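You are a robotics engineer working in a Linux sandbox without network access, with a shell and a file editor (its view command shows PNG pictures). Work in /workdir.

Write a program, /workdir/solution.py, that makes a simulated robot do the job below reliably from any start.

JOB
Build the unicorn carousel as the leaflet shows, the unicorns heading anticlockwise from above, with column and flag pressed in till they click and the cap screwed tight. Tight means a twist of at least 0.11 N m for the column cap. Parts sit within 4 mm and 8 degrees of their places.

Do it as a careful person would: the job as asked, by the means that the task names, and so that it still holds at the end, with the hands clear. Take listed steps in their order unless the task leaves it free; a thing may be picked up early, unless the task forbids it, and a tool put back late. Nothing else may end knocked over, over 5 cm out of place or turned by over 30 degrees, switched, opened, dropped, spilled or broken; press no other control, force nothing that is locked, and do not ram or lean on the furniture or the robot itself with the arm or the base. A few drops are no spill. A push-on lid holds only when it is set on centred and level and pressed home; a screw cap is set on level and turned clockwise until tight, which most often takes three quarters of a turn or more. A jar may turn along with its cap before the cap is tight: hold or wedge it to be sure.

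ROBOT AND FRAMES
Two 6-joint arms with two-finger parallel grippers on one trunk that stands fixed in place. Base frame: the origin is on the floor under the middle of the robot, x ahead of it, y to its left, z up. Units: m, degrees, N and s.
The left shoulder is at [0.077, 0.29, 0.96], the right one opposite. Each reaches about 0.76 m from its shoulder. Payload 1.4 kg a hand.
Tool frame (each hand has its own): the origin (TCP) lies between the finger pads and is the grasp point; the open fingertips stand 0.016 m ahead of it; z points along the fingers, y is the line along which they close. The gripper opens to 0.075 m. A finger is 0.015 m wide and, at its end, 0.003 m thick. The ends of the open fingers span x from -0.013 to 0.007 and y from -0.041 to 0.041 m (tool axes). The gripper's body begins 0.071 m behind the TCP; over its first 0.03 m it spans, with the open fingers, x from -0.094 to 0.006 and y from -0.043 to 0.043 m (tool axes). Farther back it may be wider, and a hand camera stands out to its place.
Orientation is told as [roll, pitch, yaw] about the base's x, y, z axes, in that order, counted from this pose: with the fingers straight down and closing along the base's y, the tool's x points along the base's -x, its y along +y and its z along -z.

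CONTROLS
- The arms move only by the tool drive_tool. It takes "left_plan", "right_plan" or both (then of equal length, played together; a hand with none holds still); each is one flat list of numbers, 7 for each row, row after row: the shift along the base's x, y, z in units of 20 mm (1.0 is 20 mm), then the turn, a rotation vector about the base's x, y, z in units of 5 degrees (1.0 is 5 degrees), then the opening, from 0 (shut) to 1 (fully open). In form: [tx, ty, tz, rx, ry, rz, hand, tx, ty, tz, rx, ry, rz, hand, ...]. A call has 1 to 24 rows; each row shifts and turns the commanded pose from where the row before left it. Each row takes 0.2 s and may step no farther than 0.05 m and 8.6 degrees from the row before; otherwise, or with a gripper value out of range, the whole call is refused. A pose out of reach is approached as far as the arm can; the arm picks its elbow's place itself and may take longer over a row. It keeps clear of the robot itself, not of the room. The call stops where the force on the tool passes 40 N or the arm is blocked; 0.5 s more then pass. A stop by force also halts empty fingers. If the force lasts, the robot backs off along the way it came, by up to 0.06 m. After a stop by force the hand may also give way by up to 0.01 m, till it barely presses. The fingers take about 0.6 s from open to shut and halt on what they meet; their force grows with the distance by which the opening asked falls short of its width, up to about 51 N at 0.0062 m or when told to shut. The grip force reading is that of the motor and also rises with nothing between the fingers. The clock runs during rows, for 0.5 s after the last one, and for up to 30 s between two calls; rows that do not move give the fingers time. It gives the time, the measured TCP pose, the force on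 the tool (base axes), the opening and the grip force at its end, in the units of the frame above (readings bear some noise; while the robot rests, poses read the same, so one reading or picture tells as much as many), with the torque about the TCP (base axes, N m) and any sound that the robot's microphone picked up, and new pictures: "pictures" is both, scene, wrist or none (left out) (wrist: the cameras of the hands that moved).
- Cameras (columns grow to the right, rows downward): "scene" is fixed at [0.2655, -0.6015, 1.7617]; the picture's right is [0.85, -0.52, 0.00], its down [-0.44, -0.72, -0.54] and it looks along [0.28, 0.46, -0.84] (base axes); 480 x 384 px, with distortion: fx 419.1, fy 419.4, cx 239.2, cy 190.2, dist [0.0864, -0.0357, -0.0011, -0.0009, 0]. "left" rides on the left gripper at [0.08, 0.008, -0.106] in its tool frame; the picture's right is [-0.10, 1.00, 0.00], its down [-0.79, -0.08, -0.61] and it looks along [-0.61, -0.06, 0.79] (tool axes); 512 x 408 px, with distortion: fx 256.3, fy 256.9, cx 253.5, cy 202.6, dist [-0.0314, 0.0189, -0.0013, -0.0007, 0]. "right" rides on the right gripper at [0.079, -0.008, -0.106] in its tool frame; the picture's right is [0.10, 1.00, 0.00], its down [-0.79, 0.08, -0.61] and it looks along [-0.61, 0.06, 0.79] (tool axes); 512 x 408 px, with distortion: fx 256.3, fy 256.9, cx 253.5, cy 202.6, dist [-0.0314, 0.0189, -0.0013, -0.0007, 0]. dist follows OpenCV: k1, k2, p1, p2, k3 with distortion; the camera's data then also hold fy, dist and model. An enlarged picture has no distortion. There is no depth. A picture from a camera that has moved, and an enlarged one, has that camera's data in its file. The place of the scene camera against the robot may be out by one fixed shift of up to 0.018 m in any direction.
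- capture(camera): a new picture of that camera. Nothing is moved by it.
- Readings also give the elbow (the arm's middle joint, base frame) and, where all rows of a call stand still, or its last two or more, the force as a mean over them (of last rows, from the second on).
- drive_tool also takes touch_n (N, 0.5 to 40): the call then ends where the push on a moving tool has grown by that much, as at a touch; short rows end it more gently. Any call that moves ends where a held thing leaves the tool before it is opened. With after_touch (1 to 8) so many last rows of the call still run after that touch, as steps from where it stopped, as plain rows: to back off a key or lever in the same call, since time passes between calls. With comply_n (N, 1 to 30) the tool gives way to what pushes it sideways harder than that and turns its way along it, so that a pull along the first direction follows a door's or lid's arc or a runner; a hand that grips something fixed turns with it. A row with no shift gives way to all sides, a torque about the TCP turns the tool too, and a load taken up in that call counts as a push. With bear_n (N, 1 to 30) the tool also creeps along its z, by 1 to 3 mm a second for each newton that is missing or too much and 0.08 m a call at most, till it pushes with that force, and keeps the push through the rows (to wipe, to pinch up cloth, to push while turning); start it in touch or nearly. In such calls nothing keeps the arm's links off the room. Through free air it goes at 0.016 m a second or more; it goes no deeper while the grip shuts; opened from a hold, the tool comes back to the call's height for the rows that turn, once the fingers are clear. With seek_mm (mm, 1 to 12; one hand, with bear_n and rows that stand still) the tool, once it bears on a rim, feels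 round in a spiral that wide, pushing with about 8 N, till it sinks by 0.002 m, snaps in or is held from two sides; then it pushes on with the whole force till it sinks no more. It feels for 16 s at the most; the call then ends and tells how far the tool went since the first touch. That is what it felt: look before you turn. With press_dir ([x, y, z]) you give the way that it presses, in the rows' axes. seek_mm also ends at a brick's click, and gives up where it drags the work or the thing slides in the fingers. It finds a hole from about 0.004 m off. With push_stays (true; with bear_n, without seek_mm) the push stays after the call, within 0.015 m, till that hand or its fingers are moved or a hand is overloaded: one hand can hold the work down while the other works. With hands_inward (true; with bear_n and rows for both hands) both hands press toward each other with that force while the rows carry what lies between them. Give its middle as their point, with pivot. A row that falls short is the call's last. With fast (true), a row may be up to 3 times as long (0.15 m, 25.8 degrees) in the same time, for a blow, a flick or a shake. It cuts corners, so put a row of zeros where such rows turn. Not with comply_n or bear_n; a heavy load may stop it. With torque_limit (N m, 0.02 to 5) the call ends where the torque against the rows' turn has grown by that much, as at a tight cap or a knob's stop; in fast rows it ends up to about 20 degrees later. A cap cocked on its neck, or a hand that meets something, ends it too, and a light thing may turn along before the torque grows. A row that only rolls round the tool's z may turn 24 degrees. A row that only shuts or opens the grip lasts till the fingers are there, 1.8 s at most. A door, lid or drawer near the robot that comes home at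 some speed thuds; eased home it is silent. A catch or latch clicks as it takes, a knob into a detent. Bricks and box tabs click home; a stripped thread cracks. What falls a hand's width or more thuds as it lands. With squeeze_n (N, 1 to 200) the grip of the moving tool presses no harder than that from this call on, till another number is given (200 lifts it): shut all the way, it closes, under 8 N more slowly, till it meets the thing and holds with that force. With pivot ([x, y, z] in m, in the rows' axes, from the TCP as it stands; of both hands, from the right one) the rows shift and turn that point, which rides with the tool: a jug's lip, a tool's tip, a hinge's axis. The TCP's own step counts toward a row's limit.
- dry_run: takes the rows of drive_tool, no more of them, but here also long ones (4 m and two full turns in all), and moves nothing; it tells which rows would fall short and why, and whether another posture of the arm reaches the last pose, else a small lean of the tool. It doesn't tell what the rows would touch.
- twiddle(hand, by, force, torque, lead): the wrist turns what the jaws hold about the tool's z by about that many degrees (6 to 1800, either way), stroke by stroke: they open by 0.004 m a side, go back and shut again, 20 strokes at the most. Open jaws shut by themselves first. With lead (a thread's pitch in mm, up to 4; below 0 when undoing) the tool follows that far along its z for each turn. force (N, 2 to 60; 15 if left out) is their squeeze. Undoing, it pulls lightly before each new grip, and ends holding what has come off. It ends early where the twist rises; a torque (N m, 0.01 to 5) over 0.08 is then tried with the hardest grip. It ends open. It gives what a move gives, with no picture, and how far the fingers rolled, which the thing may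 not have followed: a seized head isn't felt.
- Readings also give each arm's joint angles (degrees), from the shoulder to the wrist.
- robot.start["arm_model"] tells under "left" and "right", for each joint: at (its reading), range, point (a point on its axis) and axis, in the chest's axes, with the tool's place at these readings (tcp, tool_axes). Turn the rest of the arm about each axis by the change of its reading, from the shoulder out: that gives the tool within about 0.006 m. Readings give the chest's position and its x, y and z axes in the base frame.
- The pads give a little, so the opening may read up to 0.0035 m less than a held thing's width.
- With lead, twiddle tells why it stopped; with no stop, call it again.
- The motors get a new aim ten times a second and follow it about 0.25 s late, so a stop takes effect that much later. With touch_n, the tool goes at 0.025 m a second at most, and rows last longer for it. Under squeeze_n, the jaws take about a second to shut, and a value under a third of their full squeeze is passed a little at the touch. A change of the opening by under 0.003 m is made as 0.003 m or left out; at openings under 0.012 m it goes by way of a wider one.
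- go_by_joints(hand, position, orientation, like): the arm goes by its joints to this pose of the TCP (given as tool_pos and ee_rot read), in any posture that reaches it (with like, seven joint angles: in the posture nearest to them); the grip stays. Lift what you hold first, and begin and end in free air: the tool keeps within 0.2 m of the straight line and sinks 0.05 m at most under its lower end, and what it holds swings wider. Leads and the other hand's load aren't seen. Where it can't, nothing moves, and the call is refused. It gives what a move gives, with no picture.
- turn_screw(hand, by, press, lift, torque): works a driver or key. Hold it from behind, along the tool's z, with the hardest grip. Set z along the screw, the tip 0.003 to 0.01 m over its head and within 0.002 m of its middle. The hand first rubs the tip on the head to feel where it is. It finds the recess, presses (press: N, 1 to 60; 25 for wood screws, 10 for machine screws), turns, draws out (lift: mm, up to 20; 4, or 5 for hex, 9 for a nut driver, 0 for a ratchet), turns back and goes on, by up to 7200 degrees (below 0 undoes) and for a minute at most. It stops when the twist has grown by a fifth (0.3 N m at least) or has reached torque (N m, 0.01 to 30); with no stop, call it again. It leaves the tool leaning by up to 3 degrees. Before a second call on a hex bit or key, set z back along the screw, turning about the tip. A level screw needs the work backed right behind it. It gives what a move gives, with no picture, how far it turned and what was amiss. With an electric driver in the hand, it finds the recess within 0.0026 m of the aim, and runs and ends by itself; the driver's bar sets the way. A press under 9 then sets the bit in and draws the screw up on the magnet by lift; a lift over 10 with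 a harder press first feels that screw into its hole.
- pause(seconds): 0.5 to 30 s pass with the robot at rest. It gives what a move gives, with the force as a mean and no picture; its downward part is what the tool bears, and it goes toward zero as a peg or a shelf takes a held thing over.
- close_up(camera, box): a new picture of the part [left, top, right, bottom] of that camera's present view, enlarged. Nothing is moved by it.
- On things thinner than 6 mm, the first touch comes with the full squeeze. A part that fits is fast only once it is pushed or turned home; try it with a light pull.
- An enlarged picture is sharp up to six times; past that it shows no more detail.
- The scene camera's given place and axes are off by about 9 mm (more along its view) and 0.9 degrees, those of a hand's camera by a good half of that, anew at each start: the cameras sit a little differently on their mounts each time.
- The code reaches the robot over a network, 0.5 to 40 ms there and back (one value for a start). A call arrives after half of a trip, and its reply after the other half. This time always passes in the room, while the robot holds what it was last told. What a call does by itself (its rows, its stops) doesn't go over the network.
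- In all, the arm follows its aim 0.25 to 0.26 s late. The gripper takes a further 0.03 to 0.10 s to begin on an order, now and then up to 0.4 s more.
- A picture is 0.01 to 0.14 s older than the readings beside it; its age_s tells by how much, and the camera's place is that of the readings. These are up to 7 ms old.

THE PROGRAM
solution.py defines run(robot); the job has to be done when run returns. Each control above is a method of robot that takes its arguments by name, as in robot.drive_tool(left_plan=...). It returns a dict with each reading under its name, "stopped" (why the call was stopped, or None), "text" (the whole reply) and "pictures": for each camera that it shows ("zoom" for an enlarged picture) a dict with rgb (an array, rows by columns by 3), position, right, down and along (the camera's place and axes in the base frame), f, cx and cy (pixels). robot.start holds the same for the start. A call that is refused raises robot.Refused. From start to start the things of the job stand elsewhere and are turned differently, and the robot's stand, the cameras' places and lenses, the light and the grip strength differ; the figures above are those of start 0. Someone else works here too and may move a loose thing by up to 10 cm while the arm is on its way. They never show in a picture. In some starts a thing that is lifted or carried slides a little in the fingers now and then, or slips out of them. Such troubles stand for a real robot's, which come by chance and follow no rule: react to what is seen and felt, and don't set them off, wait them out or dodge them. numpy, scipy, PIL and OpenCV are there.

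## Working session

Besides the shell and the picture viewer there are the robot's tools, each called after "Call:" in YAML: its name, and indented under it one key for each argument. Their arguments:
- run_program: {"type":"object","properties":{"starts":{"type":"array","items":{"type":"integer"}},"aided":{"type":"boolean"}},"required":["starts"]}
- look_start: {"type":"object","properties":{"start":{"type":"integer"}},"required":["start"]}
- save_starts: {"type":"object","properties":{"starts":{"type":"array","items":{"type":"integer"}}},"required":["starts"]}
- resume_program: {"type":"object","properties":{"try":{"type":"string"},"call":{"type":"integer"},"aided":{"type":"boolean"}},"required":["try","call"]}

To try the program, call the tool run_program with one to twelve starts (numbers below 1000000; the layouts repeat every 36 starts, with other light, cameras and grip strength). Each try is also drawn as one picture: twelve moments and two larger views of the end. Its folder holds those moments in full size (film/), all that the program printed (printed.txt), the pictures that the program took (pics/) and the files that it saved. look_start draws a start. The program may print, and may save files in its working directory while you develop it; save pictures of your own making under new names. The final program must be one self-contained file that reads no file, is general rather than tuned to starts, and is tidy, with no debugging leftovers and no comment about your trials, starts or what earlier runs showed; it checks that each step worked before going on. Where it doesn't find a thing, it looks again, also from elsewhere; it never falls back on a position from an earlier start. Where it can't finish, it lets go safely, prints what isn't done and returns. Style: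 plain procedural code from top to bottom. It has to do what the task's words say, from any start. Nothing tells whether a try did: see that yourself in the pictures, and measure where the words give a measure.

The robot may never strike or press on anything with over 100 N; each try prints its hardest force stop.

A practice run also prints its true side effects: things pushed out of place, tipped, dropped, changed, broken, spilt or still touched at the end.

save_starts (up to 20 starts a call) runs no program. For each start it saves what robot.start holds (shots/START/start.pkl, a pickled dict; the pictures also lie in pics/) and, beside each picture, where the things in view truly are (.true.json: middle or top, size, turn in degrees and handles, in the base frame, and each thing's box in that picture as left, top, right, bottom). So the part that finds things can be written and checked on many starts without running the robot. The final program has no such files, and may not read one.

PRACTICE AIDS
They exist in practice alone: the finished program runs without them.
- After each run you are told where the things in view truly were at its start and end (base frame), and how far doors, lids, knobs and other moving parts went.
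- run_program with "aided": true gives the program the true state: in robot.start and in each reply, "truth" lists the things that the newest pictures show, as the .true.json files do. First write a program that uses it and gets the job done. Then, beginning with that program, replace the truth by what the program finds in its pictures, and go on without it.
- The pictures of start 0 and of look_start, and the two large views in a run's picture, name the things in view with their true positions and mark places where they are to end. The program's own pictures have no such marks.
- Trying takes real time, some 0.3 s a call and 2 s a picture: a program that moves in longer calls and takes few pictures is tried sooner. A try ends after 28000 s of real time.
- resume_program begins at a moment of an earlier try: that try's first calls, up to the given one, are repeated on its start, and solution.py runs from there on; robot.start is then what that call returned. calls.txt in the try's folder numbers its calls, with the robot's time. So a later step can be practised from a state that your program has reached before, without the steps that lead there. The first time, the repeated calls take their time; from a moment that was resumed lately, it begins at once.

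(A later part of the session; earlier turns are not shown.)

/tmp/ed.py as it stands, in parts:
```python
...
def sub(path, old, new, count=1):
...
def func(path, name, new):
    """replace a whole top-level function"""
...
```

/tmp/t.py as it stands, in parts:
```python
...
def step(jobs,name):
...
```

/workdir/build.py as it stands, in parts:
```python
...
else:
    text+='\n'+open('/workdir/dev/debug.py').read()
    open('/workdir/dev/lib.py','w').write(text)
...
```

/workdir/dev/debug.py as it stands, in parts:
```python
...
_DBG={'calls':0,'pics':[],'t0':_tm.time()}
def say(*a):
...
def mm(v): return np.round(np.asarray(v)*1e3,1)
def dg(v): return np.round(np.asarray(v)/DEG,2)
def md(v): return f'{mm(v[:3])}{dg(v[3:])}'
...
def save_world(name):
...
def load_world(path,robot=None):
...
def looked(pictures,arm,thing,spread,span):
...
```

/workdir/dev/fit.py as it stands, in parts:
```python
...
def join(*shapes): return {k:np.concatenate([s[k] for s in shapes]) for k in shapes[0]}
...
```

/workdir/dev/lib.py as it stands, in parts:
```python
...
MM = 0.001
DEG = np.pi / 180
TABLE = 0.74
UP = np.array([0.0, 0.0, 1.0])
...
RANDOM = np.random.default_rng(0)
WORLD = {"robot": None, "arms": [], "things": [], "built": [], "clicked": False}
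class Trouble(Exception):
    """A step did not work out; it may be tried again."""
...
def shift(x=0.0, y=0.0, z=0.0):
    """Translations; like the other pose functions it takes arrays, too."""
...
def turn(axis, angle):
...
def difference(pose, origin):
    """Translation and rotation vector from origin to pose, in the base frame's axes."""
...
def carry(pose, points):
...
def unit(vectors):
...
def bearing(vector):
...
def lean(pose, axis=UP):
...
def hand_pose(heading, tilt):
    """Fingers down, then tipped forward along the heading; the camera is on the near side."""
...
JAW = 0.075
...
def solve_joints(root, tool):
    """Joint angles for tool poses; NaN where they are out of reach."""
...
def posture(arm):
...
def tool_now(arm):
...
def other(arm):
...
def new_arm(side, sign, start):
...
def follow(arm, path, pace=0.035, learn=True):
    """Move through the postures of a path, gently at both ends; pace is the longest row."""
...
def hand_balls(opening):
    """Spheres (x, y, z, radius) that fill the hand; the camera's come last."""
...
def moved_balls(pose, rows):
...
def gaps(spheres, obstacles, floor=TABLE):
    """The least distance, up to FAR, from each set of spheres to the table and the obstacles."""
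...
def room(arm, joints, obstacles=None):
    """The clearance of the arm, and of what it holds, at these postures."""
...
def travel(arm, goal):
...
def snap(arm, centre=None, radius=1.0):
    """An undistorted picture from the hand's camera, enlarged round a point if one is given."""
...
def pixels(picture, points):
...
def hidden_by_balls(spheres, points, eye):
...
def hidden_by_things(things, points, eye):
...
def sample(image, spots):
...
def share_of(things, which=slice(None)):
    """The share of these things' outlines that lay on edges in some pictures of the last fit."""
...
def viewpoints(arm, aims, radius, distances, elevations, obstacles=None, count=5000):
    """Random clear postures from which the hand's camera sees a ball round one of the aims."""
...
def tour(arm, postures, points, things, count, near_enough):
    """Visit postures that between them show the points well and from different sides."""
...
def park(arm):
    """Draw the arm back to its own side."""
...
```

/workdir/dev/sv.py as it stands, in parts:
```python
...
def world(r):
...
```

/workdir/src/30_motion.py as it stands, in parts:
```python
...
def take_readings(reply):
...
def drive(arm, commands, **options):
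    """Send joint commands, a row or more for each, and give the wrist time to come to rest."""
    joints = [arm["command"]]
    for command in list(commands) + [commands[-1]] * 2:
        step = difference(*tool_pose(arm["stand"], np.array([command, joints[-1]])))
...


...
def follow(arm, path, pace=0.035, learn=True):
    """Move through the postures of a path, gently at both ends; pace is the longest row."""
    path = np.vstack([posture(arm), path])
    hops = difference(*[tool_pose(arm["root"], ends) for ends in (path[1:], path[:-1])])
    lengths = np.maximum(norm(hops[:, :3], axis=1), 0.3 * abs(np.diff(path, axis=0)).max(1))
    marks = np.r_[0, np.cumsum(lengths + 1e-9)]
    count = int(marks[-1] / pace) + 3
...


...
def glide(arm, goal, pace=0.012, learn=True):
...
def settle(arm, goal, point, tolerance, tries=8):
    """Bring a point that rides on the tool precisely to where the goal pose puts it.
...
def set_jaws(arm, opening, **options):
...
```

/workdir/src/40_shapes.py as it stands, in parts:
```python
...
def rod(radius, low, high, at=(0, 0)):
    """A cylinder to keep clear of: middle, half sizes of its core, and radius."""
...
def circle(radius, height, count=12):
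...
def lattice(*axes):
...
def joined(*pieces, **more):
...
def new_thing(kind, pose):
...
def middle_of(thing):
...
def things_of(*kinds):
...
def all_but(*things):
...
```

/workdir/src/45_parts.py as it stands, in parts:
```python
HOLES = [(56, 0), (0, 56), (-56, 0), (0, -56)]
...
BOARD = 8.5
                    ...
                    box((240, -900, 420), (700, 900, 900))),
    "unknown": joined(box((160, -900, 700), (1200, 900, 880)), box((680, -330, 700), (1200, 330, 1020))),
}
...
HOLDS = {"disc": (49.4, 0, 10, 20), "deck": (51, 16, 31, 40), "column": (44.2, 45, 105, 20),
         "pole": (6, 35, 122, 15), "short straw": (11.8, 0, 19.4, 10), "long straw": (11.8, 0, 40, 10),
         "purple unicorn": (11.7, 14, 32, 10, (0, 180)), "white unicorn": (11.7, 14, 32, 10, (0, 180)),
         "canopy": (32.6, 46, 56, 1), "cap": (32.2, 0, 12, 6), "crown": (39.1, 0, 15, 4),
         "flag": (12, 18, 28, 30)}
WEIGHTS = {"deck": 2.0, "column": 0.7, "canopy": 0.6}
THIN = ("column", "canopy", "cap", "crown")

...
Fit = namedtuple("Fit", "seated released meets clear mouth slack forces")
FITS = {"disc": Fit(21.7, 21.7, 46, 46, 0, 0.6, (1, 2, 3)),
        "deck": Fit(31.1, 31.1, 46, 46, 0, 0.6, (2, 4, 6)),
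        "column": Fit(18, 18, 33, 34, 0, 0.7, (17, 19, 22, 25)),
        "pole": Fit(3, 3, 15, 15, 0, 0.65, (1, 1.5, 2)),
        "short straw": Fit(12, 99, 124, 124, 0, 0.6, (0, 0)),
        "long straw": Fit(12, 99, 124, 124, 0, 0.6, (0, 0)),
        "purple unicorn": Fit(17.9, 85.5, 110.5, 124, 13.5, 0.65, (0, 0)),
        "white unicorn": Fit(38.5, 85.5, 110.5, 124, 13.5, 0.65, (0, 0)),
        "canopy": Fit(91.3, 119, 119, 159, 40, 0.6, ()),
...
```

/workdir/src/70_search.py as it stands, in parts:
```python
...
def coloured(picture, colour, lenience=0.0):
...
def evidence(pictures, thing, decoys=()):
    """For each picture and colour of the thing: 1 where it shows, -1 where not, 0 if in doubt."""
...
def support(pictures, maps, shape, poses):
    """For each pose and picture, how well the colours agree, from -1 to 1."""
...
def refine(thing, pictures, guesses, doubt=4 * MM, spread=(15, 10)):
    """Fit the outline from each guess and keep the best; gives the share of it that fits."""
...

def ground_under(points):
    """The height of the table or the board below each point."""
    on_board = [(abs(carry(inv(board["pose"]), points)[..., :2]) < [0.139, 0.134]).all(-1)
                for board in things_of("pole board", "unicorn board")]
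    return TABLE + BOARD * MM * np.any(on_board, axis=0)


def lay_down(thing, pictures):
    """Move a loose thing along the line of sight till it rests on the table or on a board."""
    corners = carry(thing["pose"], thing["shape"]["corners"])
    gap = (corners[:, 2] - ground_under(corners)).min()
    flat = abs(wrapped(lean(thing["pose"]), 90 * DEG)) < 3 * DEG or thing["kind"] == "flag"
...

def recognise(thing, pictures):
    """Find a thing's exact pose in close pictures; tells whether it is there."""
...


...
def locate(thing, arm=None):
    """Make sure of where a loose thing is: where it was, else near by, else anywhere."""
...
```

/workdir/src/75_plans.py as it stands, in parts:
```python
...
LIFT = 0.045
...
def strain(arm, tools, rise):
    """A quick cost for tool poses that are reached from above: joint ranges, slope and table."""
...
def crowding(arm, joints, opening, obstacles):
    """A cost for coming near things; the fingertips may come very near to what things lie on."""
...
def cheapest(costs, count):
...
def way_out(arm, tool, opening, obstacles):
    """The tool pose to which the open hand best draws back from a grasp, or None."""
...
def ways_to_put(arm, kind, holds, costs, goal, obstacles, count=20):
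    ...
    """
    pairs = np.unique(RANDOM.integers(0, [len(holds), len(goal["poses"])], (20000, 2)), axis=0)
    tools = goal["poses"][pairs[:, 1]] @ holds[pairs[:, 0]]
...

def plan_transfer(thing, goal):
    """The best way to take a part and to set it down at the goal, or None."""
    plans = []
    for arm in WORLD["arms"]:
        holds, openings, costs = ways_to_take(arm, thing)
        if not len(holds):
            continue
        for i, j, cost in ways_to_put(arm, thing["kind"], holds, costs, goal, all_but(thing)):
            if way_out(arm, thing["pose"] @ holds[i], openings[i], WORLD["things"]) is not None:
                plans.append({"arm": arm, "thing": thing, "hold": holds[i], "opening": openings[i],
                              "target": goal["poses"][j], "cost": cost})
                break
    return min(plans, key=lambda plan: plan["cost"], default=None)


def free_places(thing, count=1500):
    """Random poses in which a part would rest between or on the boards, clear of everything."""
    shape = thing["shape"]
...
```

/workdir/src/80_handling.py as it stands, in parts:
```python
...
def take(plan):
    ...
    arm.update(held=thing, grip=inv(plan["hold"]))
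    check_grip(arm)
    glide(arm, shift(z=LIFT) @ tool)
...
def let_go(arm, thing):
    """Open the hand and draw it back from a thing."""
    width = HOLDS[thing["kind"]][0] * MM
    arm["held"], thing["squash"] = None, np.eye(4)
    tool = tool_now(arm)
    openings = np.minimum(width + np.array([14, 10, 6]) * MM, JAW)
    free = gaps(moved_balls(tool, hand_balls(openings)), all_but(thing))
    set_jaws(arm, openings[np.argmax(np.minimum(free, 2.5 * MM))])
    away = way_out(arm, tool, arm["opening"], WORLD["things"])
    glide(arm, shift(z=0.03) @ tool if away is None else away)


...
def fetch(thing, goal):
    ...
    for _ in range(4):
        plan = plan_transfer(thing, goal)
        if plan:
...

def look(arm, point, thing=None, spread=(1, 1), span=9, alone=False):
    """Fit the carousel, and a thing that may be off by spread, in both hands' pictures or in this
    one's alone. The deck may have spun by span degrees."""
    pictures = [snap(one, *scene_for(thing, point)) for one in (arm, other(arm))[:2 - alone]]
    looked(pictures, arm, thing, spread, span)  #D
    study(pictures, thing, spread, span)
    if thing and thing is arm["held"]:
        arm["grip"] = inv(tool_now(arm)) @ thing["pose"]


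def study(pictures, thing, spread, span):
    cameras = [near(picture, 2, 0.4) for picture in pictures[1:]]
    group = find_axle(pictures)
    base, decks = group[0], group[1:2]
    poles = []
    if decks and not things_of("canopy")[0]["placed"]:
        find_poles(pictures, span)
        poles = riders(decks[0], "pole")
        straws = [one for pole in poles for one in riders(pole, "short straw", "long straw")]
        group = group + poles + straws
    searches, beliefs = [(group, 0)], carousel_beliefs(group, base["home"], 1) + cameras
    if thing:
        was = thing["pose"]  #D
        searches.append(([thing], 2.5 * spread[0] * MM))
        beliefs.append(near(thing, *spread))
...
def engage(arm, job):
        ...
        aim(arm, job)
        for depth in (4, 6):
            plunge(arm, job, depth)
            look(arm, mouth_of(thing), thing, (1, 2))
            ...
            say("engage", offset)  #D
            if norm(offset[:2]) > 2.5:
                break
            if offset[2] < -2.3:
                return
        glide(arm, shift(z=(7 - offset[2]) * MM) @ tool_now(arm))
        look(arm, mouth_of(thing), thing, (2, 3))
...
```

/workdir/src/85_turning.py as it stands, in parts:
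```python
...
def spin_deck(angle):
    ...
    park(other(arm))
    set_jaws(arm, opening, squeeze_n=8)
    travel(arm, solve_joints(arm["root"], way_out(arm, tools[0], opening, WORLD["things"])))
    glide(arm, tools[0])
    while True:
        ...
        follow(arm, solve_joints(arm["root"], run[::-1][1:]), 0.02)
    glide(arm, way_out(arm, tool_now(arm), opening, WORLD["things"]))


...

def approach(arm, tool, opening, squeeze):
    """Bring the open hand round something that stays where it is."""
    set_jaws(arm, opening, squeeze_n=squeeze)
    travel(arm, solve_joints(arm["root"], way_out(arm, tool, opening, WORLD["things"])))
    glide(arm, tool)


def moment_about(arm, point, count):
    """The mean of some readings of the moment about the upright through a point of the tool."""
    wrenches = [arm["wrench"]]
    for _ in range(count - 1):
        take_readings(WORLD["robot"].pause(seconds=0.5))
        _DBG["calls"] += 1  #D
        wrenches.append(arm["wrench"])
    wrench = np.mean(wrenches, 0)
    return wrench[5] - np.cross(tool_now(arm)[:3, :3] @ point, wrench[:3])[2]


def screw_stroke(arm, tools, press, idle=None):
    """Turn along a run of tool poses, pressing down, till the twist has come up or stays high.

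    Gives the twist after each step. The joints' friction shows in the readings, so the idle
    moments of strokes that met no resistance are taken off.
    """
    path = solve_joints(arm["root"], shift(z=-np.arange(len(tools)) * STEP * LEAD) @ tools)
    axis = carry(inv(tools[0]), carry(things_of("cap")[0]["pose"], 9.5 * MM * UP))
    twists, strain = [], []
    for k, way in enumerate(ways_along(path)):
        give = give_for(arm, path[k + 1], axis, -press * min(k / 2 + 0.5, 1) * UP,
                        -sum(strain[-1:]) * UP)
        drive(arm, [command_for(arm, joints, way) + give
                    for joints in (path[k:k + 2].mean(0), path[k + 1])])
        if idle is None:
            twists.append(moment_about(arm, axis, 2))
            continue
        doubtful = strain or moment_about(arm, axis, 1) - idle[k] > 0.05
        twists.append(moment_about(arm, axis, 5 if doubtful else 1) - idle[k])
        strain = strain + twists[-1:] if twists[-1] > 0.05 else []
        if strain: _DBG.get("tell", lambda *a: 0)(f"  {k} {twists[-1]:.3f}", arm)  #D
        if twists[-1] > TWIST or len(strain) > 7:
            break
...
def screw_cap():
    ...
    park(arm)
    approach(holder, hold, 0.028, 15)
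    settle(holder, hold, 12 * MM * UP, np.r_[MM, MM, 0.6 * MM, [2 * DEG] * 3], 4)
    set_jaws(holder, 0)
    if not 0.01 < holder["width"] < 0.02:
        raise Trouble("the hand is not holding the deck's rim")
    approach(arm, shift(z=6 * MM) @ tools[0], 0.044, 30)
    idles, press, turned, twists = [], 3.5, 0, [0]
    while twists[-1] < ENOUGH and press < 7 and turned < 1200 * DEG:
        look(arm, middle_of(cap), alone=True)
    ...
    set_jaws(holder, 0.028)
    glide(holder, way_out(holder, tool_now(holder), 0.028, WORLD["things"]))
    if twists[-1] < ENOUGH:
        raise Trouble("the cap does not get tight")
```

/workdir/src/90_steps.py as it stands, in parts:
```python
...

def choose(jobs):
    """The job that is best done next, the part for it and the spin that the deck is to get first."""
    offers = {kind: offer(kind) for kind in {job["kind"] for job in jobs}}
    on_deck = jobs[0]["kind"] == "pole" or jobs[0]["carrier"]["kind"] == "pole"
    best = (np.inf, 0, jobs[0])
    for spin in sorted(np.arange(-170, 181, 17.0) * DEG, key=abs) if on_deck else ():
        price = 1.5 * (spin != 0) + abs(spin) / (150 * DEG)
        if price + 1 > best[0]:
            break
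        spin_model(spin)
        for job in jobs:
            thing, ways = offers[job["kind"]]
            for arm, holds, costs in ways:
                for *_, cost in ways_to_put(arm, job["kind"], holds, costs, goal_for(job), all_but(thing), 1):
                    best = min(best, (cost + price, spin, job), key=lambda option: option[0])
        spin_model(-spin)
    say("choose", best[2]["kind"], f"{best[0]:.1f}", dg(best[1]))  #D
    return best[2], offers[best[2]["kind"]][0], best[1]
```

```bash
cd /workdir; cat > /tmp/e.py <<'E'
import sys; sys.path.insert(0,'/workdir/dev')
from ed import *
P='/workdir/src/45_parts.py'
sub(P,'"short straw": Fit(12, 99, 124, 124, 0, 0.6, (0, 0))','"short straw": Fit(12, 80, 124, 124, 0, 0.6, ())')
sub(P,'"long straw": Fit(12, 99, 124, 124, 0, 0.6, (0, 0))','"long straw": Fit(12, 80, 124, 124, 0, 0.6, ())')
sub(P,'13.5, 0.65, (0, 0)),\n        "white','13.5, 0.65, ()),\n        "white')
sub(P,'13.5, 0.65, (0, 0)),\n        "canopy','13.5, 0.65, ()),\n        "canopy')
sub(P,'''    "unknown": joined(''','''    "carousel": joined(rod(80, 0, 165), rod(22, 165, 225)),
    "unknown": joined(''')
sub(P,'THIN = (','REVERSIBLE = ("disc", "pole", "short straw", "long straw")\nTHIN = (')

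P='/workdir/src/30_motion.py'
sub(P,'''    joints = [arm["command"]]
    for command''','''    if np.isnan(commands).any():
        raise Trouble(f"a place is out of the {arm['side']} arm's reach")
    joints = [arm["command"]]
    for command''')
sub(P,'''    path = np.vstack([posture(arm), path])
''','''    path = np.vstack([posture(arm), path])
    if np.isnan(path).any():
        raise Trouble(f"a way is out of the {arm['side']} arm's reach")
''')

P='/workdir/src/70_search.py'
func(P,'ground_under','''def ground_under(points):
    """The height of the table, the board or the carousel's top below each point."""
    heights = np.full(np.shape(points)[:-1], TABLE)
    for board in things_of("pole board", "unicorn board"):
        heights[(abs(carry(inv(board["pose"]), points)[..., :2]) < [0.139, 0.134]).all(-1)] += BOARD * MM
    for thing in things_of("base") + [deck for deck in things_of("deck") if deck["placed"]]:
        solid = thing["shape"]["solids"][0]
        over = norm((points - thing["pose"][:3, 3])[..., :2], axis=-1) < solid[6]
        heights[over] = thing["pose"][2, 3] + 2 * solid[5]
    return heights
''')
sub(P,'def recognise(thing, pictures):','''def colour_share(pictures, thing):
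    """Of a thing's coloured points that nothing else hides, the share that shows its colour."""
    others, hits = [one for one in all_but(thing) if one["sure"]], [0]
    for picture, (colour, local) in itertools.product(pictures, thing["shape"]["paint"]):
        points, eye = carry(thing["pose"], local), picture["pose"][:3, 3]
        seen = ~hidden_by_balls(picture["hands"], points, eye) & ~hidden_by_things(others, points, eye)
        shown = sample(np.float32(coloured(picture, colour, 0.1)), pixels(picture, points)[None])
        hits.extend(shown[0, seen])
    return np.mean(hits)


def recognise(thing, pictures):''')

P='/workdir/src/75_plans.py'
func(P,'plan_transfer','''def plan_transfer(thing, goal):
    """The best way to take a part and to set it down at the goal, or None."""
    plans, poses = [], [thing["pose"]]
    if thing["kind"] in REVERSIBLE and lean(thing["pose"]) > 45 * DEG:
        poses.append(thing["pose"] @ shift(z=thing["shape"]["height"]) @ turn(X, np.pi))
    for arm, thing["pose"] in itertools.product(WORLD["arms"], poses):
        holds, openings, costs = ways_to_take(arm, thing)
        for i, j, cost in ways_to_put(arm, thing["kind"], holds, costs, goal, all_but(thing)):
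            if way_out(arm, thing["pose"] @ holds[i], openings[i], WORLD["things"]) is not None:
                plans.append({"arm": arm, "source": thing["pose"], "hold": holds[i], "cost": cost,
                              "opening": openings[i], "target": goal["poses"][j]})
                break
    plan = min(plans, key=lambda plan: plan["cost"], default=None)
    thing["pose"] = plan["source"] if plan else poses[0]
    if plan: say("plan", thing["kind"], plan["arm"]["side"], f"{plan['cost']:.1f}")  #D
    return plan
''')
sub(P,'''    pairs = np.unique(RANDOM.integers''','''    if not len(holds) or not len(goal["poses"]):
        return []
    pairs = np.unique(RANDOM.integers''')
open(P,'a').write('''

def plan_shove(thing, count=6000):
    """An arm and the tool poses between which its shut fingers push a part to a freer place."""
    _, low, high, *_ = HOLDS[thing["kind"]]
    centre = carry(thing["pose"], (low + high) / 2 * MM * UP)
    ways = turn(Z, RANDOM.uniform(0, 7, count))[:, :3, 0]
    back = RANDOM.uniform(0.012, thing["shape"]["radius"] + 0.02, count)
    lengths = np.linspace(-back, RANDOM.uniform(0.015, 0.05, count), 5).T
    tips = centre + ways[:, None] * lengths[..., None]
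    tips[..., 2] = ground_under(tips).max(1, keepdims=True) + 2.5 * MM
    ends = shift(*(ways * (lengths[:, -1:] + HOLDS[thing["kind"]][0] / 2 * MM)).T) @ thing["pose"]
    corners = carry(ends, thing["shape"]["corners"])
    ground = ground_under(corners + 0.015 * unit(corners - corners.mean(1, keepdims=True)))
    spheres = moved_balls(shift(z=2 * MM) @ ends, thing["shape"]["balls"])
    loose = [one for one in all_but(thing) if not one["kind"].endswith("board")]
    worth = (3 * (np.ptp(ground, axis=1) > 0) + 5 * np.exp(-gaps(spheres, loose, 0) / 0.015)
             + 8 * norm(ends[:, :2, 3] - [0.42, 0.3 * np.sign(centre[1])], axis=1))
    worth[(gaps(spheres, all_but(thing), 0) < 0) | (tips[:, 0, 2] > centre[2] + MM)] = np.inf
    best = (np.inf, None, None)
    for arm in WORLD["arms"]:
        heading = bearing(centre - arm["root"][:3, 3]) + RANDOM.uniform(-60, 60, count) * DEG
        hands = (hand_pose(heading, RANDOM.uniform(0, 60, count) * DEG)
                 @ turn(Z, RANDOM.uniform(-100, 100, count) * DEG) @ shift(-2 * MM, 0, -14 * MM))
        tools = shift(*np.moveaxis(tips, -1, 0)) @ hands[:, None]
        costs = worth + strain(arm, tools[:, 0], LIFT) + strain(arm, tools[:, -1], LIFT)
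        keep = cheapest(costs + RANDOM.uniform(0, 2, count), 1200)
        joints = solve_joints(arm["root"], tools[keep])
        costs = costs[keep] + np.max([crowding(arm, joints[:, k], 0.0, all_but(thing) if k else WORLD["things"])
                                      for k in range(5)], axis=0)
        for i in cheapest(costs, 10):
            if costs[i] < best[0] and all(way_out(arm, tool, 0.0, all_but(thing)) is not None
                                          for tool in tools[keep[i], ::4]):
                best = (costs[i], arm, tools[keep[i], ::4])
    if best[1] is None:
        raise Trouble(f"the {thing['kind']} cannot be taken or pushed")
    say("shove", best[1]["side"], f"{best[0]:.1f}", mm(best[2][:, :3, 3]).ravel(), best[2][0, :3, 2])  #D
    return best[1:]
''')

P='/workdir/src/80_handling.py'
func(P,'take','''def approach(arm, tool, opening, squeeze):
    """Bring the open hand to a short way from a pose among things, and give that place."""
    ready = way_out(arm, tool, opening, WORLD["things"])
    if ready is None:
        raise Trouble(f"no room for the {arm['side']} hand")
    set_jaws(arm, opening, squeeze_n=squeeze)
    travel(arm, solve_joints(arm["root"], ready))
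    return ready


def draw_back(arm, obstacles):
    away = way_out(arm, tool_now(arm), arm["opening"], obstacles)
    glide(arm, shift(z=0.03) @ tool_now(arm) if away is None else away)


def grip(thing, plan):
    """Go to a part, check in a picture that it is still there, and grip it."""
    arm, before = plan["arm"], thing["pose"]
    park(other(arm))
    ready = approach(arm, before @ plan["hold"], plan["opening"], HOLDS[thing["kind"]][3])
    picture = snap(arm, middle_of(thing), thing["shape"]["radius"] + 0.02)
    share = refine(thing, [picture], [before], 5 * MM, (2.5, 3))
    colours = colour_share([picture], thing)
    lay_down(thing, [picture])
    say("take", thing["kind"], arm["side"], f"share {share:.2f} colours {colours:.2f}", md(difference(thing["pose"], before)))  #D
    if share < 0.45 or share + colours < 0.75:
        thing.update(pose=before, sure=False)
        raise Trouble(f"the {thing['kind']} is not where it was")
    tool = thing["pose"] @ plan["hold"]
    ready = shift(*(tool - before @ plan["hold"])[:3, 3]) @ ready
    if abs(carry(inv(ready), tool_now(arm)[:3, 3])[1]) > 1.5 * MM:
        glide(arm, ready)
    glide(arm, tool)
    settle(arm, tool, np.zeros(3), ROUGH, 2)
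    set_jaws(arm, 0)
    say("  width", mm(arm["width"]), WORLD["reply"][arm["side"] + "_gripper_force"], md(difference(tool_now(arm), tool)))  #D
    arm.update(held=thing, grip=inv(plan["hold"]))
    check_grip(arm)
    return arm


def take(thing, plan):
    arm = grip(thing, plan)
    glide(arm, shift(z=LIFT) @ thing["pose"] @ plan["hold"])
    check_grip(arm)
''')
func(P,'check_grip','''def holds_well(arm):
    width = HOLDS[arm["held"]["kind"]][0]
    return 0.8 * width - 2.5 < arm["width"] / MM < width + 2


def check_grip(arm):
    if not holds_well(arm):
        raise Trouble(f"the hand is not holding the {arm['held']['kind']} properly")
''')
sub(P,'''    tool = tool_now(arm)
    openings = np.minimum(width + np.array([14, 10, 6]) * MM, JAW)
    free = gaps(moved_balls(tool, hand_balls(openings)), all_but(thing))
    set_jaws(arm, openings[np.argmax(np.minimum(free, 2.5 * MM))])
    away = way_out(arm, tool, arm["opening"], WORLD["things"])
    glide(arm, shift(z=0.03) @ tool if away is None else away)
''','''    openings = np.minimum(width + np.array([14, 10, 6]) * MM, JAW)
    free = gaps(moved_balls(tool_now(arm), hand_balls(openings)), all_but(thing))
    set_jaws(arm, openings[np.argmax(np.minimum(free, 2.5 * MM))])
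    draw_back(arm, WORLD["things"])
''')
sub(P,'''    width = HOLDS[thing["kind"]][0] * MM
    arm["held"], thing["squash"]''','''    width = max(HOLDS[thing["kind"]][0] * MM, arm["width"])
    arm["held"], thing["squash"]''')
func(P,'fetch','''def shove(thing):
    """Push a part that cannot be gripped where it lies."""
    arm, (start, end) = plan_shove(thing)
    park(other(arm))
    approach(arm, start, 0.0, 10)
    glide(arm, start)
    settle(arm, start, 14 * MM * UP, ROUGH, 2)
    glide(arm, end, 0.005, False)
    draw_back(arm, all_but(thing))
    set_jaws(arm, 0.04)
    thing["pose"] = shift(*0.6 * (end - start)[:3, 3]) @ thing["pose"]


def fetch(thing, goal):
    """Take a part so that it can go to its goal; if need be, lay it down better first."""
    for _ in range(5):
        plan = plan_transfer(thing, goal)
        if plan:
            take(thing, plan)
            return plan
        plan = plan_transfer(thing, stopover(thing, goal))
        if plan:
            take(thing, plan)
            set_down(plan["arm"], plan["target"])
        else:
            shove(thing)
        locate(thing)
    raise Trouble(f"the {thing['kind']} cannot be taken")
''')
func(P,'look','''def look(arm, point, thing=None, spread=(1, 1), span=9, alone=False):
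    """Fit the carousel, and a thing that may be off by spread, in both hands' pictures or in this
    one's alone. The deck may have spun by span degrees."""
    pictures = [snap(one, *scene_for(thing, point)) for one in (arm, other(arm))[:2 - alone]]
    looked(pictures, arm, thing, spread, span)  #D
    study(pictures, thing, spread, span)
    if thing and thing is arm["held"]:
        check_grip(arm)
        if share_of([thing]) < 0.5:
            find_in_hand(arm, pictures)
        arm["grip"] = inv(tool_now(arm)) @ thing["pose"]
    return pictures


def find_in_hand(arm, pictures):
    """Find the held part anew; it may have slid or swung between the pads."""
    thing, pads = arm["held"], tool_now(arm) @ shift(z=8 * MM)
    guesses = [pads @ turn(Y, swing * DEG) @ inv(pads) @ thing["pose"]
               for swing in (0, -7, 7, -15, 15, -25, 25)]
    share = refine(thing, pictures, guesses, 0.012, (6, 6))
    say("in hand", f"{share:.2f}", md(difference(thing["pose"], guesses[0])))  #D
    if share < 0.4:
        raise Trouble(f"the {thing['kind']} is not to be seen in the hand")
''')
sub(P,'''        for depth in (4, 6):
''','''        for depth in (4, 6, 7.5):
''')
sub(P,'''            if norm(offset[:2]) > 2.5:
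                break
            if offset[2] < -2.3:
                return
''','''            if offset[2] < -2.3 and norm(offset[:2]) < 2.5:
                return
            if norm(offset[:2]) > 10 / depth - 0.3 * (depth > 5):
                break
''')

P='/workdir/src/85_turning.py'
s=open(P).read()
a=s.index('def approach(');b=s.index('def moment_about(')
open(P,'w').write(s[:a]+s[b:])
sub(P,'''    set_jaws(arm, opening, squeeze_n=8)
    travel(arm, solve_joints(arm["root"], way_out(arm, tools[0], opening, WORLD["things"])))
''','''    approach(arm, tools[0], opening, 8)
''')
sub(P,'''    glide(arm, way_out(arm, tool_now(arm), opening, WORLD["things"]))
''','''    draw_back(arm, WORLD["things"])
''')
sub(P,'''    approach(holder, hold, 0.028, 15)
''','''    approach(holder, hold, 0.028, 15)
    glide(holder, hold)
''')
sub(P,'''    approach(arm, shift(z=6 * MM) @ tools[0], 0.044, 30)
''','''    approach(arm, shift(z=6 * MM) @ tools[0], 0.044, 30)
    glide(arm, shift(z=6 * MM) @ tools[0])
''')
sub(P,'''    glide(holder, way_out(holder, tool_now(holder), 0.028, WORLD["things"]))
''','''    draw_back(holder, WORLD["things"])
''')

P='/workdir/src/90_steps.py'
func(P,'choose','''def choose(jobs):
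    """The job that is best done next, the part for it and the spin that the deck is to get first."""
    if "pole" not in (jobs[0]["kind"], jobs[0]["carrier"]["kind"]):
        return jobs[0], things_of(jobs[0]["kind"])[0], 0
    offers = {kind: offer(kind) for kind in sorted({job["kind"] for job in jobs})}
    best = (np.inf, 0, jobs[0])
    for spin in sorted(np.arange(-170, 181, 17.0) * DEG, key=abs):
        price = 1.5 * (spin != 0) + abs(spin) / (150 * DEG)
        if price + 1 > best[0]:
            break
        spin_model(spin)
        for job in jobs:
            thing, ways = offers[job["kind"]]
            for arm, holds, costs in ways:
                for *_, cost in ways_to_put(arm, job["kind"], holds, costs, goal_for(job), all_but(thing), 1):
                    best = min(best, (cost + price, spin, job), key=lambda option: option[0])
        spin_model(-spin)
    say("choose", best[2]["kind"], f"{best[0]:.1f}", dg(best[1]))  #D
    return best[2], offers[best[2]["kind"]][0], best[1]
''')
open(P,'a').write('''

def put(job, thing):
    """Take a part, unless a hand has it already, set it on its carrier and let it go."""
    arm = holder_of(thing) or fetch(thing, goal_for(job))["arm"]
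    thing["on its way"] = True
    bring(arm, job)
    say(arm["side"], dg(posture(arm)))  #D
    has_poles = any(pole["placed"] for pole in things_of("pole"))
    look(arm, mouth_of(thing), thing, (3, 3), 21 if has_poles else 45)
    if job["kind"] == "canopy":
        aim(arm, job)
    else:
        engage(arm, job)
        (thread if job["carrier"]["kind"] == "pole" else seat)(arm, job)
    let_go(arm, thing)
    return arm


def holder_of(thing):
    return next((arm for arm in WORLD["arms"] if arm["held"] is thing), None)


def find_on_carrier(job, thing, pictures):
    """Look for a part that was let go at its seat, then higher up; tells whether it is there."""
    way, scores = FITS[job["kind"]], []
    poses = [target_for(job, thing, height) for height in np.arange(way.seated, way.clear + 2, 2)]
    for thing["pose"] in poses:
        scores.append(colour_share(pictures, thing))
    for thing["pose"] in (poses[0], poses[np.argmax(scores)], poses[-1]):
        study(pictures, thing, (2, 4), 9)
        share, colours = share_of([thing]), colour_share(pictures, thing)
        say("ON", f"share {share:.2f} colours {colours:.2f} of {max(scores):.2f}", md(difference(thing["pose"], poses[0])))  #D
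        if share > 0.4 and colours > max(0.2, 0.6 * max(scores)) and share + colours > 0.85:
            thing["sure"] = True
            return True
    return False


def is_home(job, thing):
    """Whether a part that was found on its carrier sits as it should."""
    offset = offset_of(job, thing, FITS[job["kind"]].seated)
    spin = difference(thing["pose"], target_for(job, thing, FITS[job["kind"]].seated))[5]
    return (norm(offset[:2]) < 3.5 and abs(offset[2]) < 2.8 and abs(spin) < 5.5 * DEG
            and (job["kind"] not in ("column", "flag") or WORLD["clicked"]))


def correct(job, thing):
    """Grip a part that is stuck on its carrier, or sits askew, and help it home."""
    way, height = FITS[job["kind"]], height_of(job, thing)
    plan = plan_transfer(thing, {"poses": target_for(job, thing, min(height, way.released))[None],
                                 "costs": np.zeros(1), "rise": 0.01})
    if plan is None:
        raise Trouble(f"the {job['kind']} is stuck out of reach")
    arm = grip(thing, plan)
    watch(arm, thing, mouth_of(thing), [])
    if height > way.meets - 2:
        glide(arm, shift(z=5 * MM) @ tool_now(arm))
        look(arm, mouth_of(thing), thing, (3, 3))
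        (aim if job["kind"] == "canopy" else engage)(arm, job)
    if way.forces:
        seat(arm, job)
    elif job["kind"] != "canopy" or height < way.meets - 2:
        lower(arm, job, max(way.seated + 1, min(height - 10, way.released)))
    let_go(arm, thing)
    return arm


def view_carousel(thing=None):
    """Pictures from two sides of the carousel, which may have been moved, taken by a free hand."""
    base, centre = carousel()[0], carry(carousel()[0]["pose"], 0.08 * UP)
    arm = min(WORLD["arms"], key=lambda arm: bool(arm["held"]) + norm(arm["stand"][:3, 3] - centre))
    park(other(arm))
    points = carry(thing["pose"], thing["shape"]["corners"][::3]) if thing else centre + circle(0.06, 0, 8)
    postures = viewpoints(arm, centre, 0.13, (0.3, 0.48), (20, 50))
    pictures = [snap(arm, centre, 0.15) for _ in tour(arm, postures, points, all_but(thing), 2, 0.42)]
    try:
        study(pictures, None, None, 45)
    except Trouble:
        mark = [one for one in carousel() if one["kind"] in ("base", "deck", "canopy")][-1]
        moves = shift(*lattice(*[np.arange(-0.12, 0.121, 0.004)] * 2).T)
        for one in carousel():
            one["sure"] = False
        scores = support(pictures, evidence(pictures, mark), mark["shape"], moves @ mark["pose"])
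        for one in carousel():
            one["sure"] = True
        base["home"] = moves[scores.sum(1).argmax()] @ base["home"]
        say("carousel moved", mm(moves[scores.sum(1).argmax()][:3, 3]))  #D
        study(pictures, None, None, 45)
    return pictures


def free_hands(job=None):
    """After a mishap, draw both hands back. A part that is still held well is lifted clear."""
    for arm in sorted(WORLD["arms"], key=lambda arm: -tool_now(arm)[2, 3]):
        thing = arm["held"]
        if thing and holds_well(arm) and job:
            near_by = norm(offset_of(job, thing, FITS[job["kind"]].seated)[:2]) < 25
            rise = (FITS[job["kind"]].clear + 14 - height_of(job, thing)) * MM if near_by else 0
            glide(arm, shift(z=max(rise, 0.01)) @ tool_now(arm))
        elif thing:
            let_go(arm, thing)
        elif room(arm, posture(arm)[None])[0] < 0.02:
            set_jaws(arm, max(arm["opening"], arm["width"] + 0.012))
            draw_back(arm, WORLD["things"])


def lay_aside(arm):
    """Set the held part down in a free place, if there is one that this grip allows."""
    thing = arm["held"]
    places = free_places(thing)
    goal = {"poses": places, "costs": np.zeros(len(places)), "rise": LIFT}
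    for _, i, _ in ways_to_put(arm, thing["kind"], inv(arm["grip"])[None], np.zeros(1), goal, all_but(thing), 1):
        park(other(arm))
        set_down(arm, places[i])
        thing["on its way"] = False


def recover(job, thing, regrip):
    """Find out where things are after a mishap; tells whether the part is on its carrier."""
    free_hands(job)
    if holder_of(thing) and regrip:
        lay_aside(holder_of(thing))
    if holder_of(thing):
        view_carousel()
        return False
    if thing.get("on its way"):
        last = thing["pose"]
        thing.update(pose=target_for(job, thing, FITS[job["kind"]].seated), sure=False)
        if find_on_carrier(job, thing, view_carousel(thing)):
            return True
        thing["pose"] = shift(z=TABLE + 0.02 - carry(last, thing["shape"]["middle"])[2]) @ last
    thing["on its way"] = False
    locate(thing)
    return False


def install(jobs):
    """Put on a part for each of these jobs and check it; after a mishap, try again."""
    while jobs:
        job, thing, spin = choose(jobs)
        way = FITS[job["kind"]]
        say("PUT", job["kind"], f"real {_tm.time() - _DBG['t0']:.0f}")  #D
        on_carrier, mishap = False, None
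        for attempt in range(9):
            try:
                if mishap:
                    on_carrier, mishap = recover(job, thing, attempt % 3 != 1), None
                    if on_carrier and is_home(job, thing):
                        break
                    spin = 0 if on_carrier or holder_of(thing) else choose([job])[2]
                if spin:
                    spin_deck(spin)
                arm = (correct if on_carrier else put)(job, thing)
                thing["pose"] = target_for(job, thing, way.seated)
                pictures = [snap(one, *scene_for(thing, middle_of(thing))) for one in (arm, other(arm))]
                if find_on_carrier(job, thing, pictures) and is_home(job, thing):
                    break
                raise Trouble(f"the {job['kind']} is not in its place")
            except Trouble as trouble:
                mishap = trouble
                say("MISHAP", trouble)  #D
        else:
            raise mishap
        attach(thing, job)
        jobs = [one for one in jobs if one is not job]
        if _DBG.get("save"): save_world(f"w{len(WORLD['built']):02d}")  #D


def make_room():
    """Move the parts that could not be taken beside the finished carousel farther off."""
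    base = carousel()[0]["pose"]
    for thing in things_of("short straw", "long straw", "canopy", "cap", "crown", "flag"):
        finished = new_thing("carousel", base)
        cost = min(ways_to_take(arm, thing)[2].min(initial=np.inf) for arm in WORLD["arms"])
        WORLD["things"] = all_but(finished)
        say("room", thing["kind"], f"{cost:.1f}")  #D
        if cost > 4.5 and norm(middle_of(thing) - base[:3, 3]) < 0.25:
            places = free_places(thing)
            places = places[norm(places[:, :2, 3] - base[:2, 3], axis=1) > 0.24]
            try:
                plan = fetch(thing, {"poses": places, "costs": np.zeros(len(places)), "rise": LIFT})
                set_down(plan["arm"], plan["target"])
            except Trouble as trouble:
                say("MISHAP", trouble)  #D
                free_hands()
            locate(thing)


def tighten():
    for attempt in range(4):
        try:
            if attempt:
                free_hands()
                view_carousel()
            return screw_cap()
        except Trouble as trouble:
            mishap = trouble
            say("MISHAP", trouble)  #D
    raise mishap


def stand_poles():
    deck = things_of("deck")[0]
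    install([job_for("pole", deck, hole, 90 * DEG * (k + 1)) for k, hole in enumerate(HOLES)])


def thread_on_poles(*kinds):
    """One part on each pole, the kinds by turns, so that like ones stand opposite."""
    poles = sorted(things_of("pole"), key=lambda pole: bearing(pole["seat"][:3, 3]))
    install([job_for(kinds[k % 2], pole) for k, pole in enumerate(poles)])


def put_on(kind, carrier):
    install([job_for(kind, things_of(carrier)[0])])
''')
open('/workdir/src/99_run.py','w').write('''STEPS = [("finding the parts", take_stock),
         ("making room", make_room),
         ("the bearing disc", put_on, "disc", "base"),
         ("the deck", put_on, "deck", "base"),
         ("the column", put_on, "column", "deck"),
         ("the poles", stand_poles),
         ("the straws", thread_on_poles, "short straw", "long straw"),
         ("the unicorns", thread_on_poles, "purple unicorn", "white unicorn"),
         ("the canopy", put_on, "canopy", "column"),
         ("the cap", put_on, "cap", "column"),
         ("screwing the cap tight", tighten),
         ("the crown", put_on, "crown", "column"),
         ("the flag", put_on, "flag", "cap")]


def leave():
    """Lay down what is still held and draw the arms back."""
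    for arm in WORLD["arms"]:
        try:
            if arm["held"] and holds_well(arm):
                lay_aside(arm)
            free_hands()
            park(arm)
        except Trouble as trouble:
            print(f"The {arm['side']} arm stays where it is: {trouble}.")


def run(robot):
    WORLD.update(robot=robot, arms=[new_arm("left", 1, robot.start), new_arm("right", -1, robot.start)])
    take_readings(robot.start)
    first = resumed(robot)  #D
    for number, (_, step, *arguments) in enumerate(STEPS):
        if number < first: continue  #D
        try:
            step(*arguments)
            if _DBG.get("save"): save_world(f"s{number + 1:02d}")  #D
        except (Trouble, robot.Refused) as trouble:
            print(f"Stopped, because {trouble}. Not done:", ", ".join(name for name, *_ in STEPS[number:]))
            break
    else:
        print("The carousel is built.")
    leave()
    if _DBG.get("save"): save_world("end")  #D
''')
E
python3 /tmp/e.py
cat >> dev/debug.py <<'E'
def tell(tag,arm=None,names=('roof flag','column cap','striped column','carousel deck','carousel base')):
    T=WORLD['robot'].capture(camera='scene');_DBG['calls']+=1;L=T.get('truth')
    if L is None: return
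    L=L['things'] if isinstance(L,dict) else L
    d={t['name']:t for t in L}
    say(tag,*[f"{n[-4:]} {np.round(np.array(d[n]['centre'])*1000).astype(int)} {d[n]['yaw']} t{d[n].get('tilt')}" for n in names if n in d])
def resumed(robot):
    if 'from' not in _DBG: return 0
    load_world('/workdir/runs/'+_DBG['from'][0]+'.pkl',robot);_DBG.get('fix',lambda:0)()
    return _DBG['from'][1]
_DBG['save']=1
E
cat build.py; grep -n "def rod\b\|def rod(" -A4 src/40_shapes.py
```

```text
#!/usr/bin/env python3
import sys,glob,re
arg=sys.argv[1] if len(sys.argv)>1 else ''
parts=[open(f).read().rstrip('\n') for f in sorted(glob.glob('/workdir/src/[0-9]*.py'))]
text='\n\n\n'.join(parts)+'\n'
if arg=='final':
    text=''.join(l for l in text.splitlines(True) if not l.rstrip().endswith('#D'))
else:
    text+='\n'+open('/workdir/dev/debug.py').read()
    open('/workdir/dev/lib.py','w').write(text)
    if arg=='lib': sys.exit()
    if arg: text+='\n'+open(arg).read()
compile(text,'solution.py','exec')
open('/workdir/solution.py','w').write(text)
26:def rod(radius, low, high, at=(0, 0)):
27-    """A cylinder to keep clear of: middle, half sizes of its core, and radius."""
28-    return {"solids": [np.array([*at, (low + high) / 2, 0, 0, (high - low) / 2, radius]) * MM]}
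29-
30-
```

```bash
cd /workdir; cat > /tmp/e.py <<'E'
import sys; sys.path.insert(0,'/workdir/dev')
from ed import *
P='/workdir/src/90_steps.py'
sub(P,'''    if holder_of(thing):
        view_carousel()
        return False
    if thing.get("on its way"):
        last = thing["pose"]
        thing.update(pose=target_for(job, thing, FITS[job["kind"]].seated), sure=False)
        if find_on_carrier(job, thing, view_carousel(thing)):
            return True
        thing["pose"] = shift(z=TABLE + 0.02 - carry(last, thing["shape"]["middle"])[2]) @ last
    thing["on its way"] = False
    locate(thing)
    return False
''','''    if thing.get("on its way") and not holder_of(thing):
        last = thing["pose"]
        thing.update(pose=target_for(job, thing, FITS[job["kind"]].seated), sure=False)
        if find_on_carrier(job, thing, view_carousel(thing)):
            return True
        thing["pose"] = shift(z=TABLE + 0.02 - carry(last, thing["shape"]["middle"])[2]) @ last
    else:
        view_carousel()
    if not holder_of(thing):
        thing["on its way"] = False
        locate(thing)
    return False
''')
sub(P,'''        on_carrier, mishap = False, None
''','''        on_carrier, mishap, WORLD["clicked"] = False, None, False
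''')
P='/workdir/src/85_turning.py'
sub(P,'''    set_jaws(arm, 0)
    start = tool_now(arm)
    follow(''','''    set_jaws(arm, 0)
    if not 0.02 < arm["width"] < 0.03:
        raise Trouble("the hand is not holding the column's neck")
    start = tool_now(arm)
    follow(''')
E
python3 /tmp/e.py; ./build.py lib; cat > dev/f1.py <<'E'
from lib import *
import time
load_world('/workdir/runs/053_start5/w_crown.pkl')
th=things_of('flag')[0]
t=time.time()
try:
    a,tt=plan_shove(th);print(a['side'],mm(tt[:,:3,3]),tt[0,:3,:3],mm(middle_of(th)))
except Trouble as e: print(e)
print(time.time()-t)
for r in (0,3,5):
    load_world(f'/workdir/runs/019_start{r}/world.pkl');WORLD['built']=[]
    base=things_of('base')[0]['pose'];out=[]
    for thing in things_of("short straw", "long straw", "canopy", "cap", "crown", "flag"):
        finished = new_thing("carousel", base)
        cost = min(ways_to_take(arm, thing)[2].min(initial=np.inf) for arm in WORLD["arms"])
        WORLD["things"] = all_but(finished)
        out.append(f"{thing['kind']} {cost:.1f} {norm(middle_of(thing) - base[:3, 3]):.2f}")
    print(r,out)
th=things_of('flag')[0]
a,tt=plan_shove(th);print(a['side'],mm(tt[:,:3,3]),tt[0,:3,:3],mm(middle_of(th)))
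E
./py f1.py
```

```text
the flag cannot be taken or pushed
0.4142935276031494
0 ['canopy 0.5 0.41', 'cap 0.4 0.25', 'crown 0.3 0.42', 'flag 0.5 0.21', 'long straw inf 0.17', 'short straw 0.2 0.46', 'long straw 0.6 0.19', 'short straw 0.2 0.41']
3 ['canopy 0.4 0.42', 'cap 0.3 0.29', 'crown 0.8 0.15', 'flag inf 0.49', 'long straw inf 0.10', 'short straw 0.5 0.19', 'long straw 0.9 0.24', 'short straw 1.7 0.21']
5 ['canopy 0.4 0.38', 'cap 0.2 0.21', 'crown 1.7 0.13', 'flag inf 0.18', 'long straw 1.6 0.16', 'short straw 0.2 0.17', 'long straw 0.3 0.43', 'short straw 0.8 0.19']Traceback (most recent call last):
  File "/workdir/dev/f1.py", line 20, in <module>
    a,tt=plan_shove(th);print(a['side'],mm(tt[:,:3,3]),tt[0,:3,:3],mm(middle_of(th)))
         ~~~~~~~~~~^^^^
  File "/workdir/dev/lib.py", line 1825, in plan_shove
    raise Trouble(f"the {thing['kind']} cannot be taken or pushed")
lib.Trouble: the flag cannot be taken or pushed
```

```bash
cd /workdir; cat > dev/f4.py <<'E'
from lib import *
import inspect as I,lib
src=I.getsource(plan_shove).replace('    best = (np.inf, None, None)','    print("worth",np.isfinite(worth).sum(),mm(centre));best = (np.inf, None, None)').replace('        joints = solve_joints(arm["root"], tools[keep])','        joints = solve_joints(arm["root"], tools[keep]);print("keep",len(keep),[np.isfinite(crowding(arm, joints[:, k], 0.0, all_but(thing) if k else WORLD["things"])).sum() for k in range(5)] if len(keep) else 0)').replace('        for i in cheapest(costs, 10):','        print(np.sort(costs)[:5])\n        for i in cheapest(costs, 10):')
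exec(src,lib.__dict__)
for r in (5,3):
    load_world(f'/workdir/runs/019_start{r}/world.pkl');WORLD['built']=[]
    th=things_of('flag')[0];print(mm(th['pose'][:3,3]),th['pose'][:3,2],[len(ways_to_take(a,th)[0]) for a in WORLD['arms']])
    b=things_of('unicorn board')[0];print('in board frame',mm(carry(inv(b['pose']),carry(th['pose'],np.array([[0,0,0],[0,0,.016],[0,0,.03]])))))
    try: lib.plan_shove(th)
    except Trouble as e: print(e)
E
./py f4.py; grep -h "flag" -B1 runs/019_start[35]/log.txt
```

```text
[591.2  89.8 754.3] [ 0.82  0.54 -0.2 ] [0, 0]
in board frame [[ 129.9 -134.9   15.1]
 [ 142.3 -125.4   11.8]
 [ 153.1 -117.     8.9]]
worth 1266 [610.  102.2 749.7]
keep 32 [np.int64(3), np.int64(1), np.int64(2), np.int64(6), np.int64(6)]
[inf inf inf inf inf]
keep 0 0
[]
the flag cannot be taken or pushed
[249.1 429.5 746. ] [-0.85  0.52 -0.12] [0, 0]
in board frame [[-166.   168.2    7.4]
 [-180.   175.7    5.6]
 [-192.2  182.4    3.9]]
worth 4982 [229.6 441.4 743.3]
keep 805 [np.int64(112), np.int64(125), np.int64(151), np.int64(173), np.int64(208)]
[3.17 3.17 3.21 3.28 3.28]
keep 0 0
[]
[134|338] recognise crown share 0.83 colours 0.44 [517.  -46.8 751.8] lean 0.1 moved 4.2
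[140|355] recognise flag share 0.83 colours 0.98 [217.3 432.5 741.8] lean 96.8 moved 4.5
--
[121|303] recognise crown share 0.85 colours 0.50 [ 525.  -134.4  751.9] lean 0.2 moved 2.2
[125|313] recognise flag share 0.24 colours 0.50 [ 440.4 -434.2  757.3] lean 90.9 moved 37.3
[130|325] recognise flag share 0.75 colours 0.88 [607.  116.9 747. ] lean 101.5 moved 1.1
```

```bash
cd /workdir; ls runs/019_start5/pics | tail -22 | tr '\n' ' '; grep -n "close_up" runs/019_start5/calls.txt | tail -12 | tr '\n' ' '
```

```text
156_zoom.json 156_zoom.png 159_zoom.json 159_zoom.png 161_zoom.json 161_zoom.png 165_zoom.json 165_zoom.png 168_zoom.json 168_zoom.png 172_zoom.json 172_zoom.png 174_zoom.json 174_zoom.png 177_zoom.json 177_zoom.png 180_zoom.json 180_zoom.png 183_zoom.json 183_zoom.png 185_zoom.json 185_zoom.png 123:123 308.9 s close_up 125:125 313.3 s close_up 128:128 321.5 s close_up 130:130 324.7 s close_up 133:133 332.6 s close_up 136:136 339.1 s close_up 139:139 348.6 s close_up 141:141 352.0 s close_up 144:144 358.8 s close_up 147:147 365.6 s close_up 149:149 369.8 s close_up 151:151 373.4 s close_up 
```

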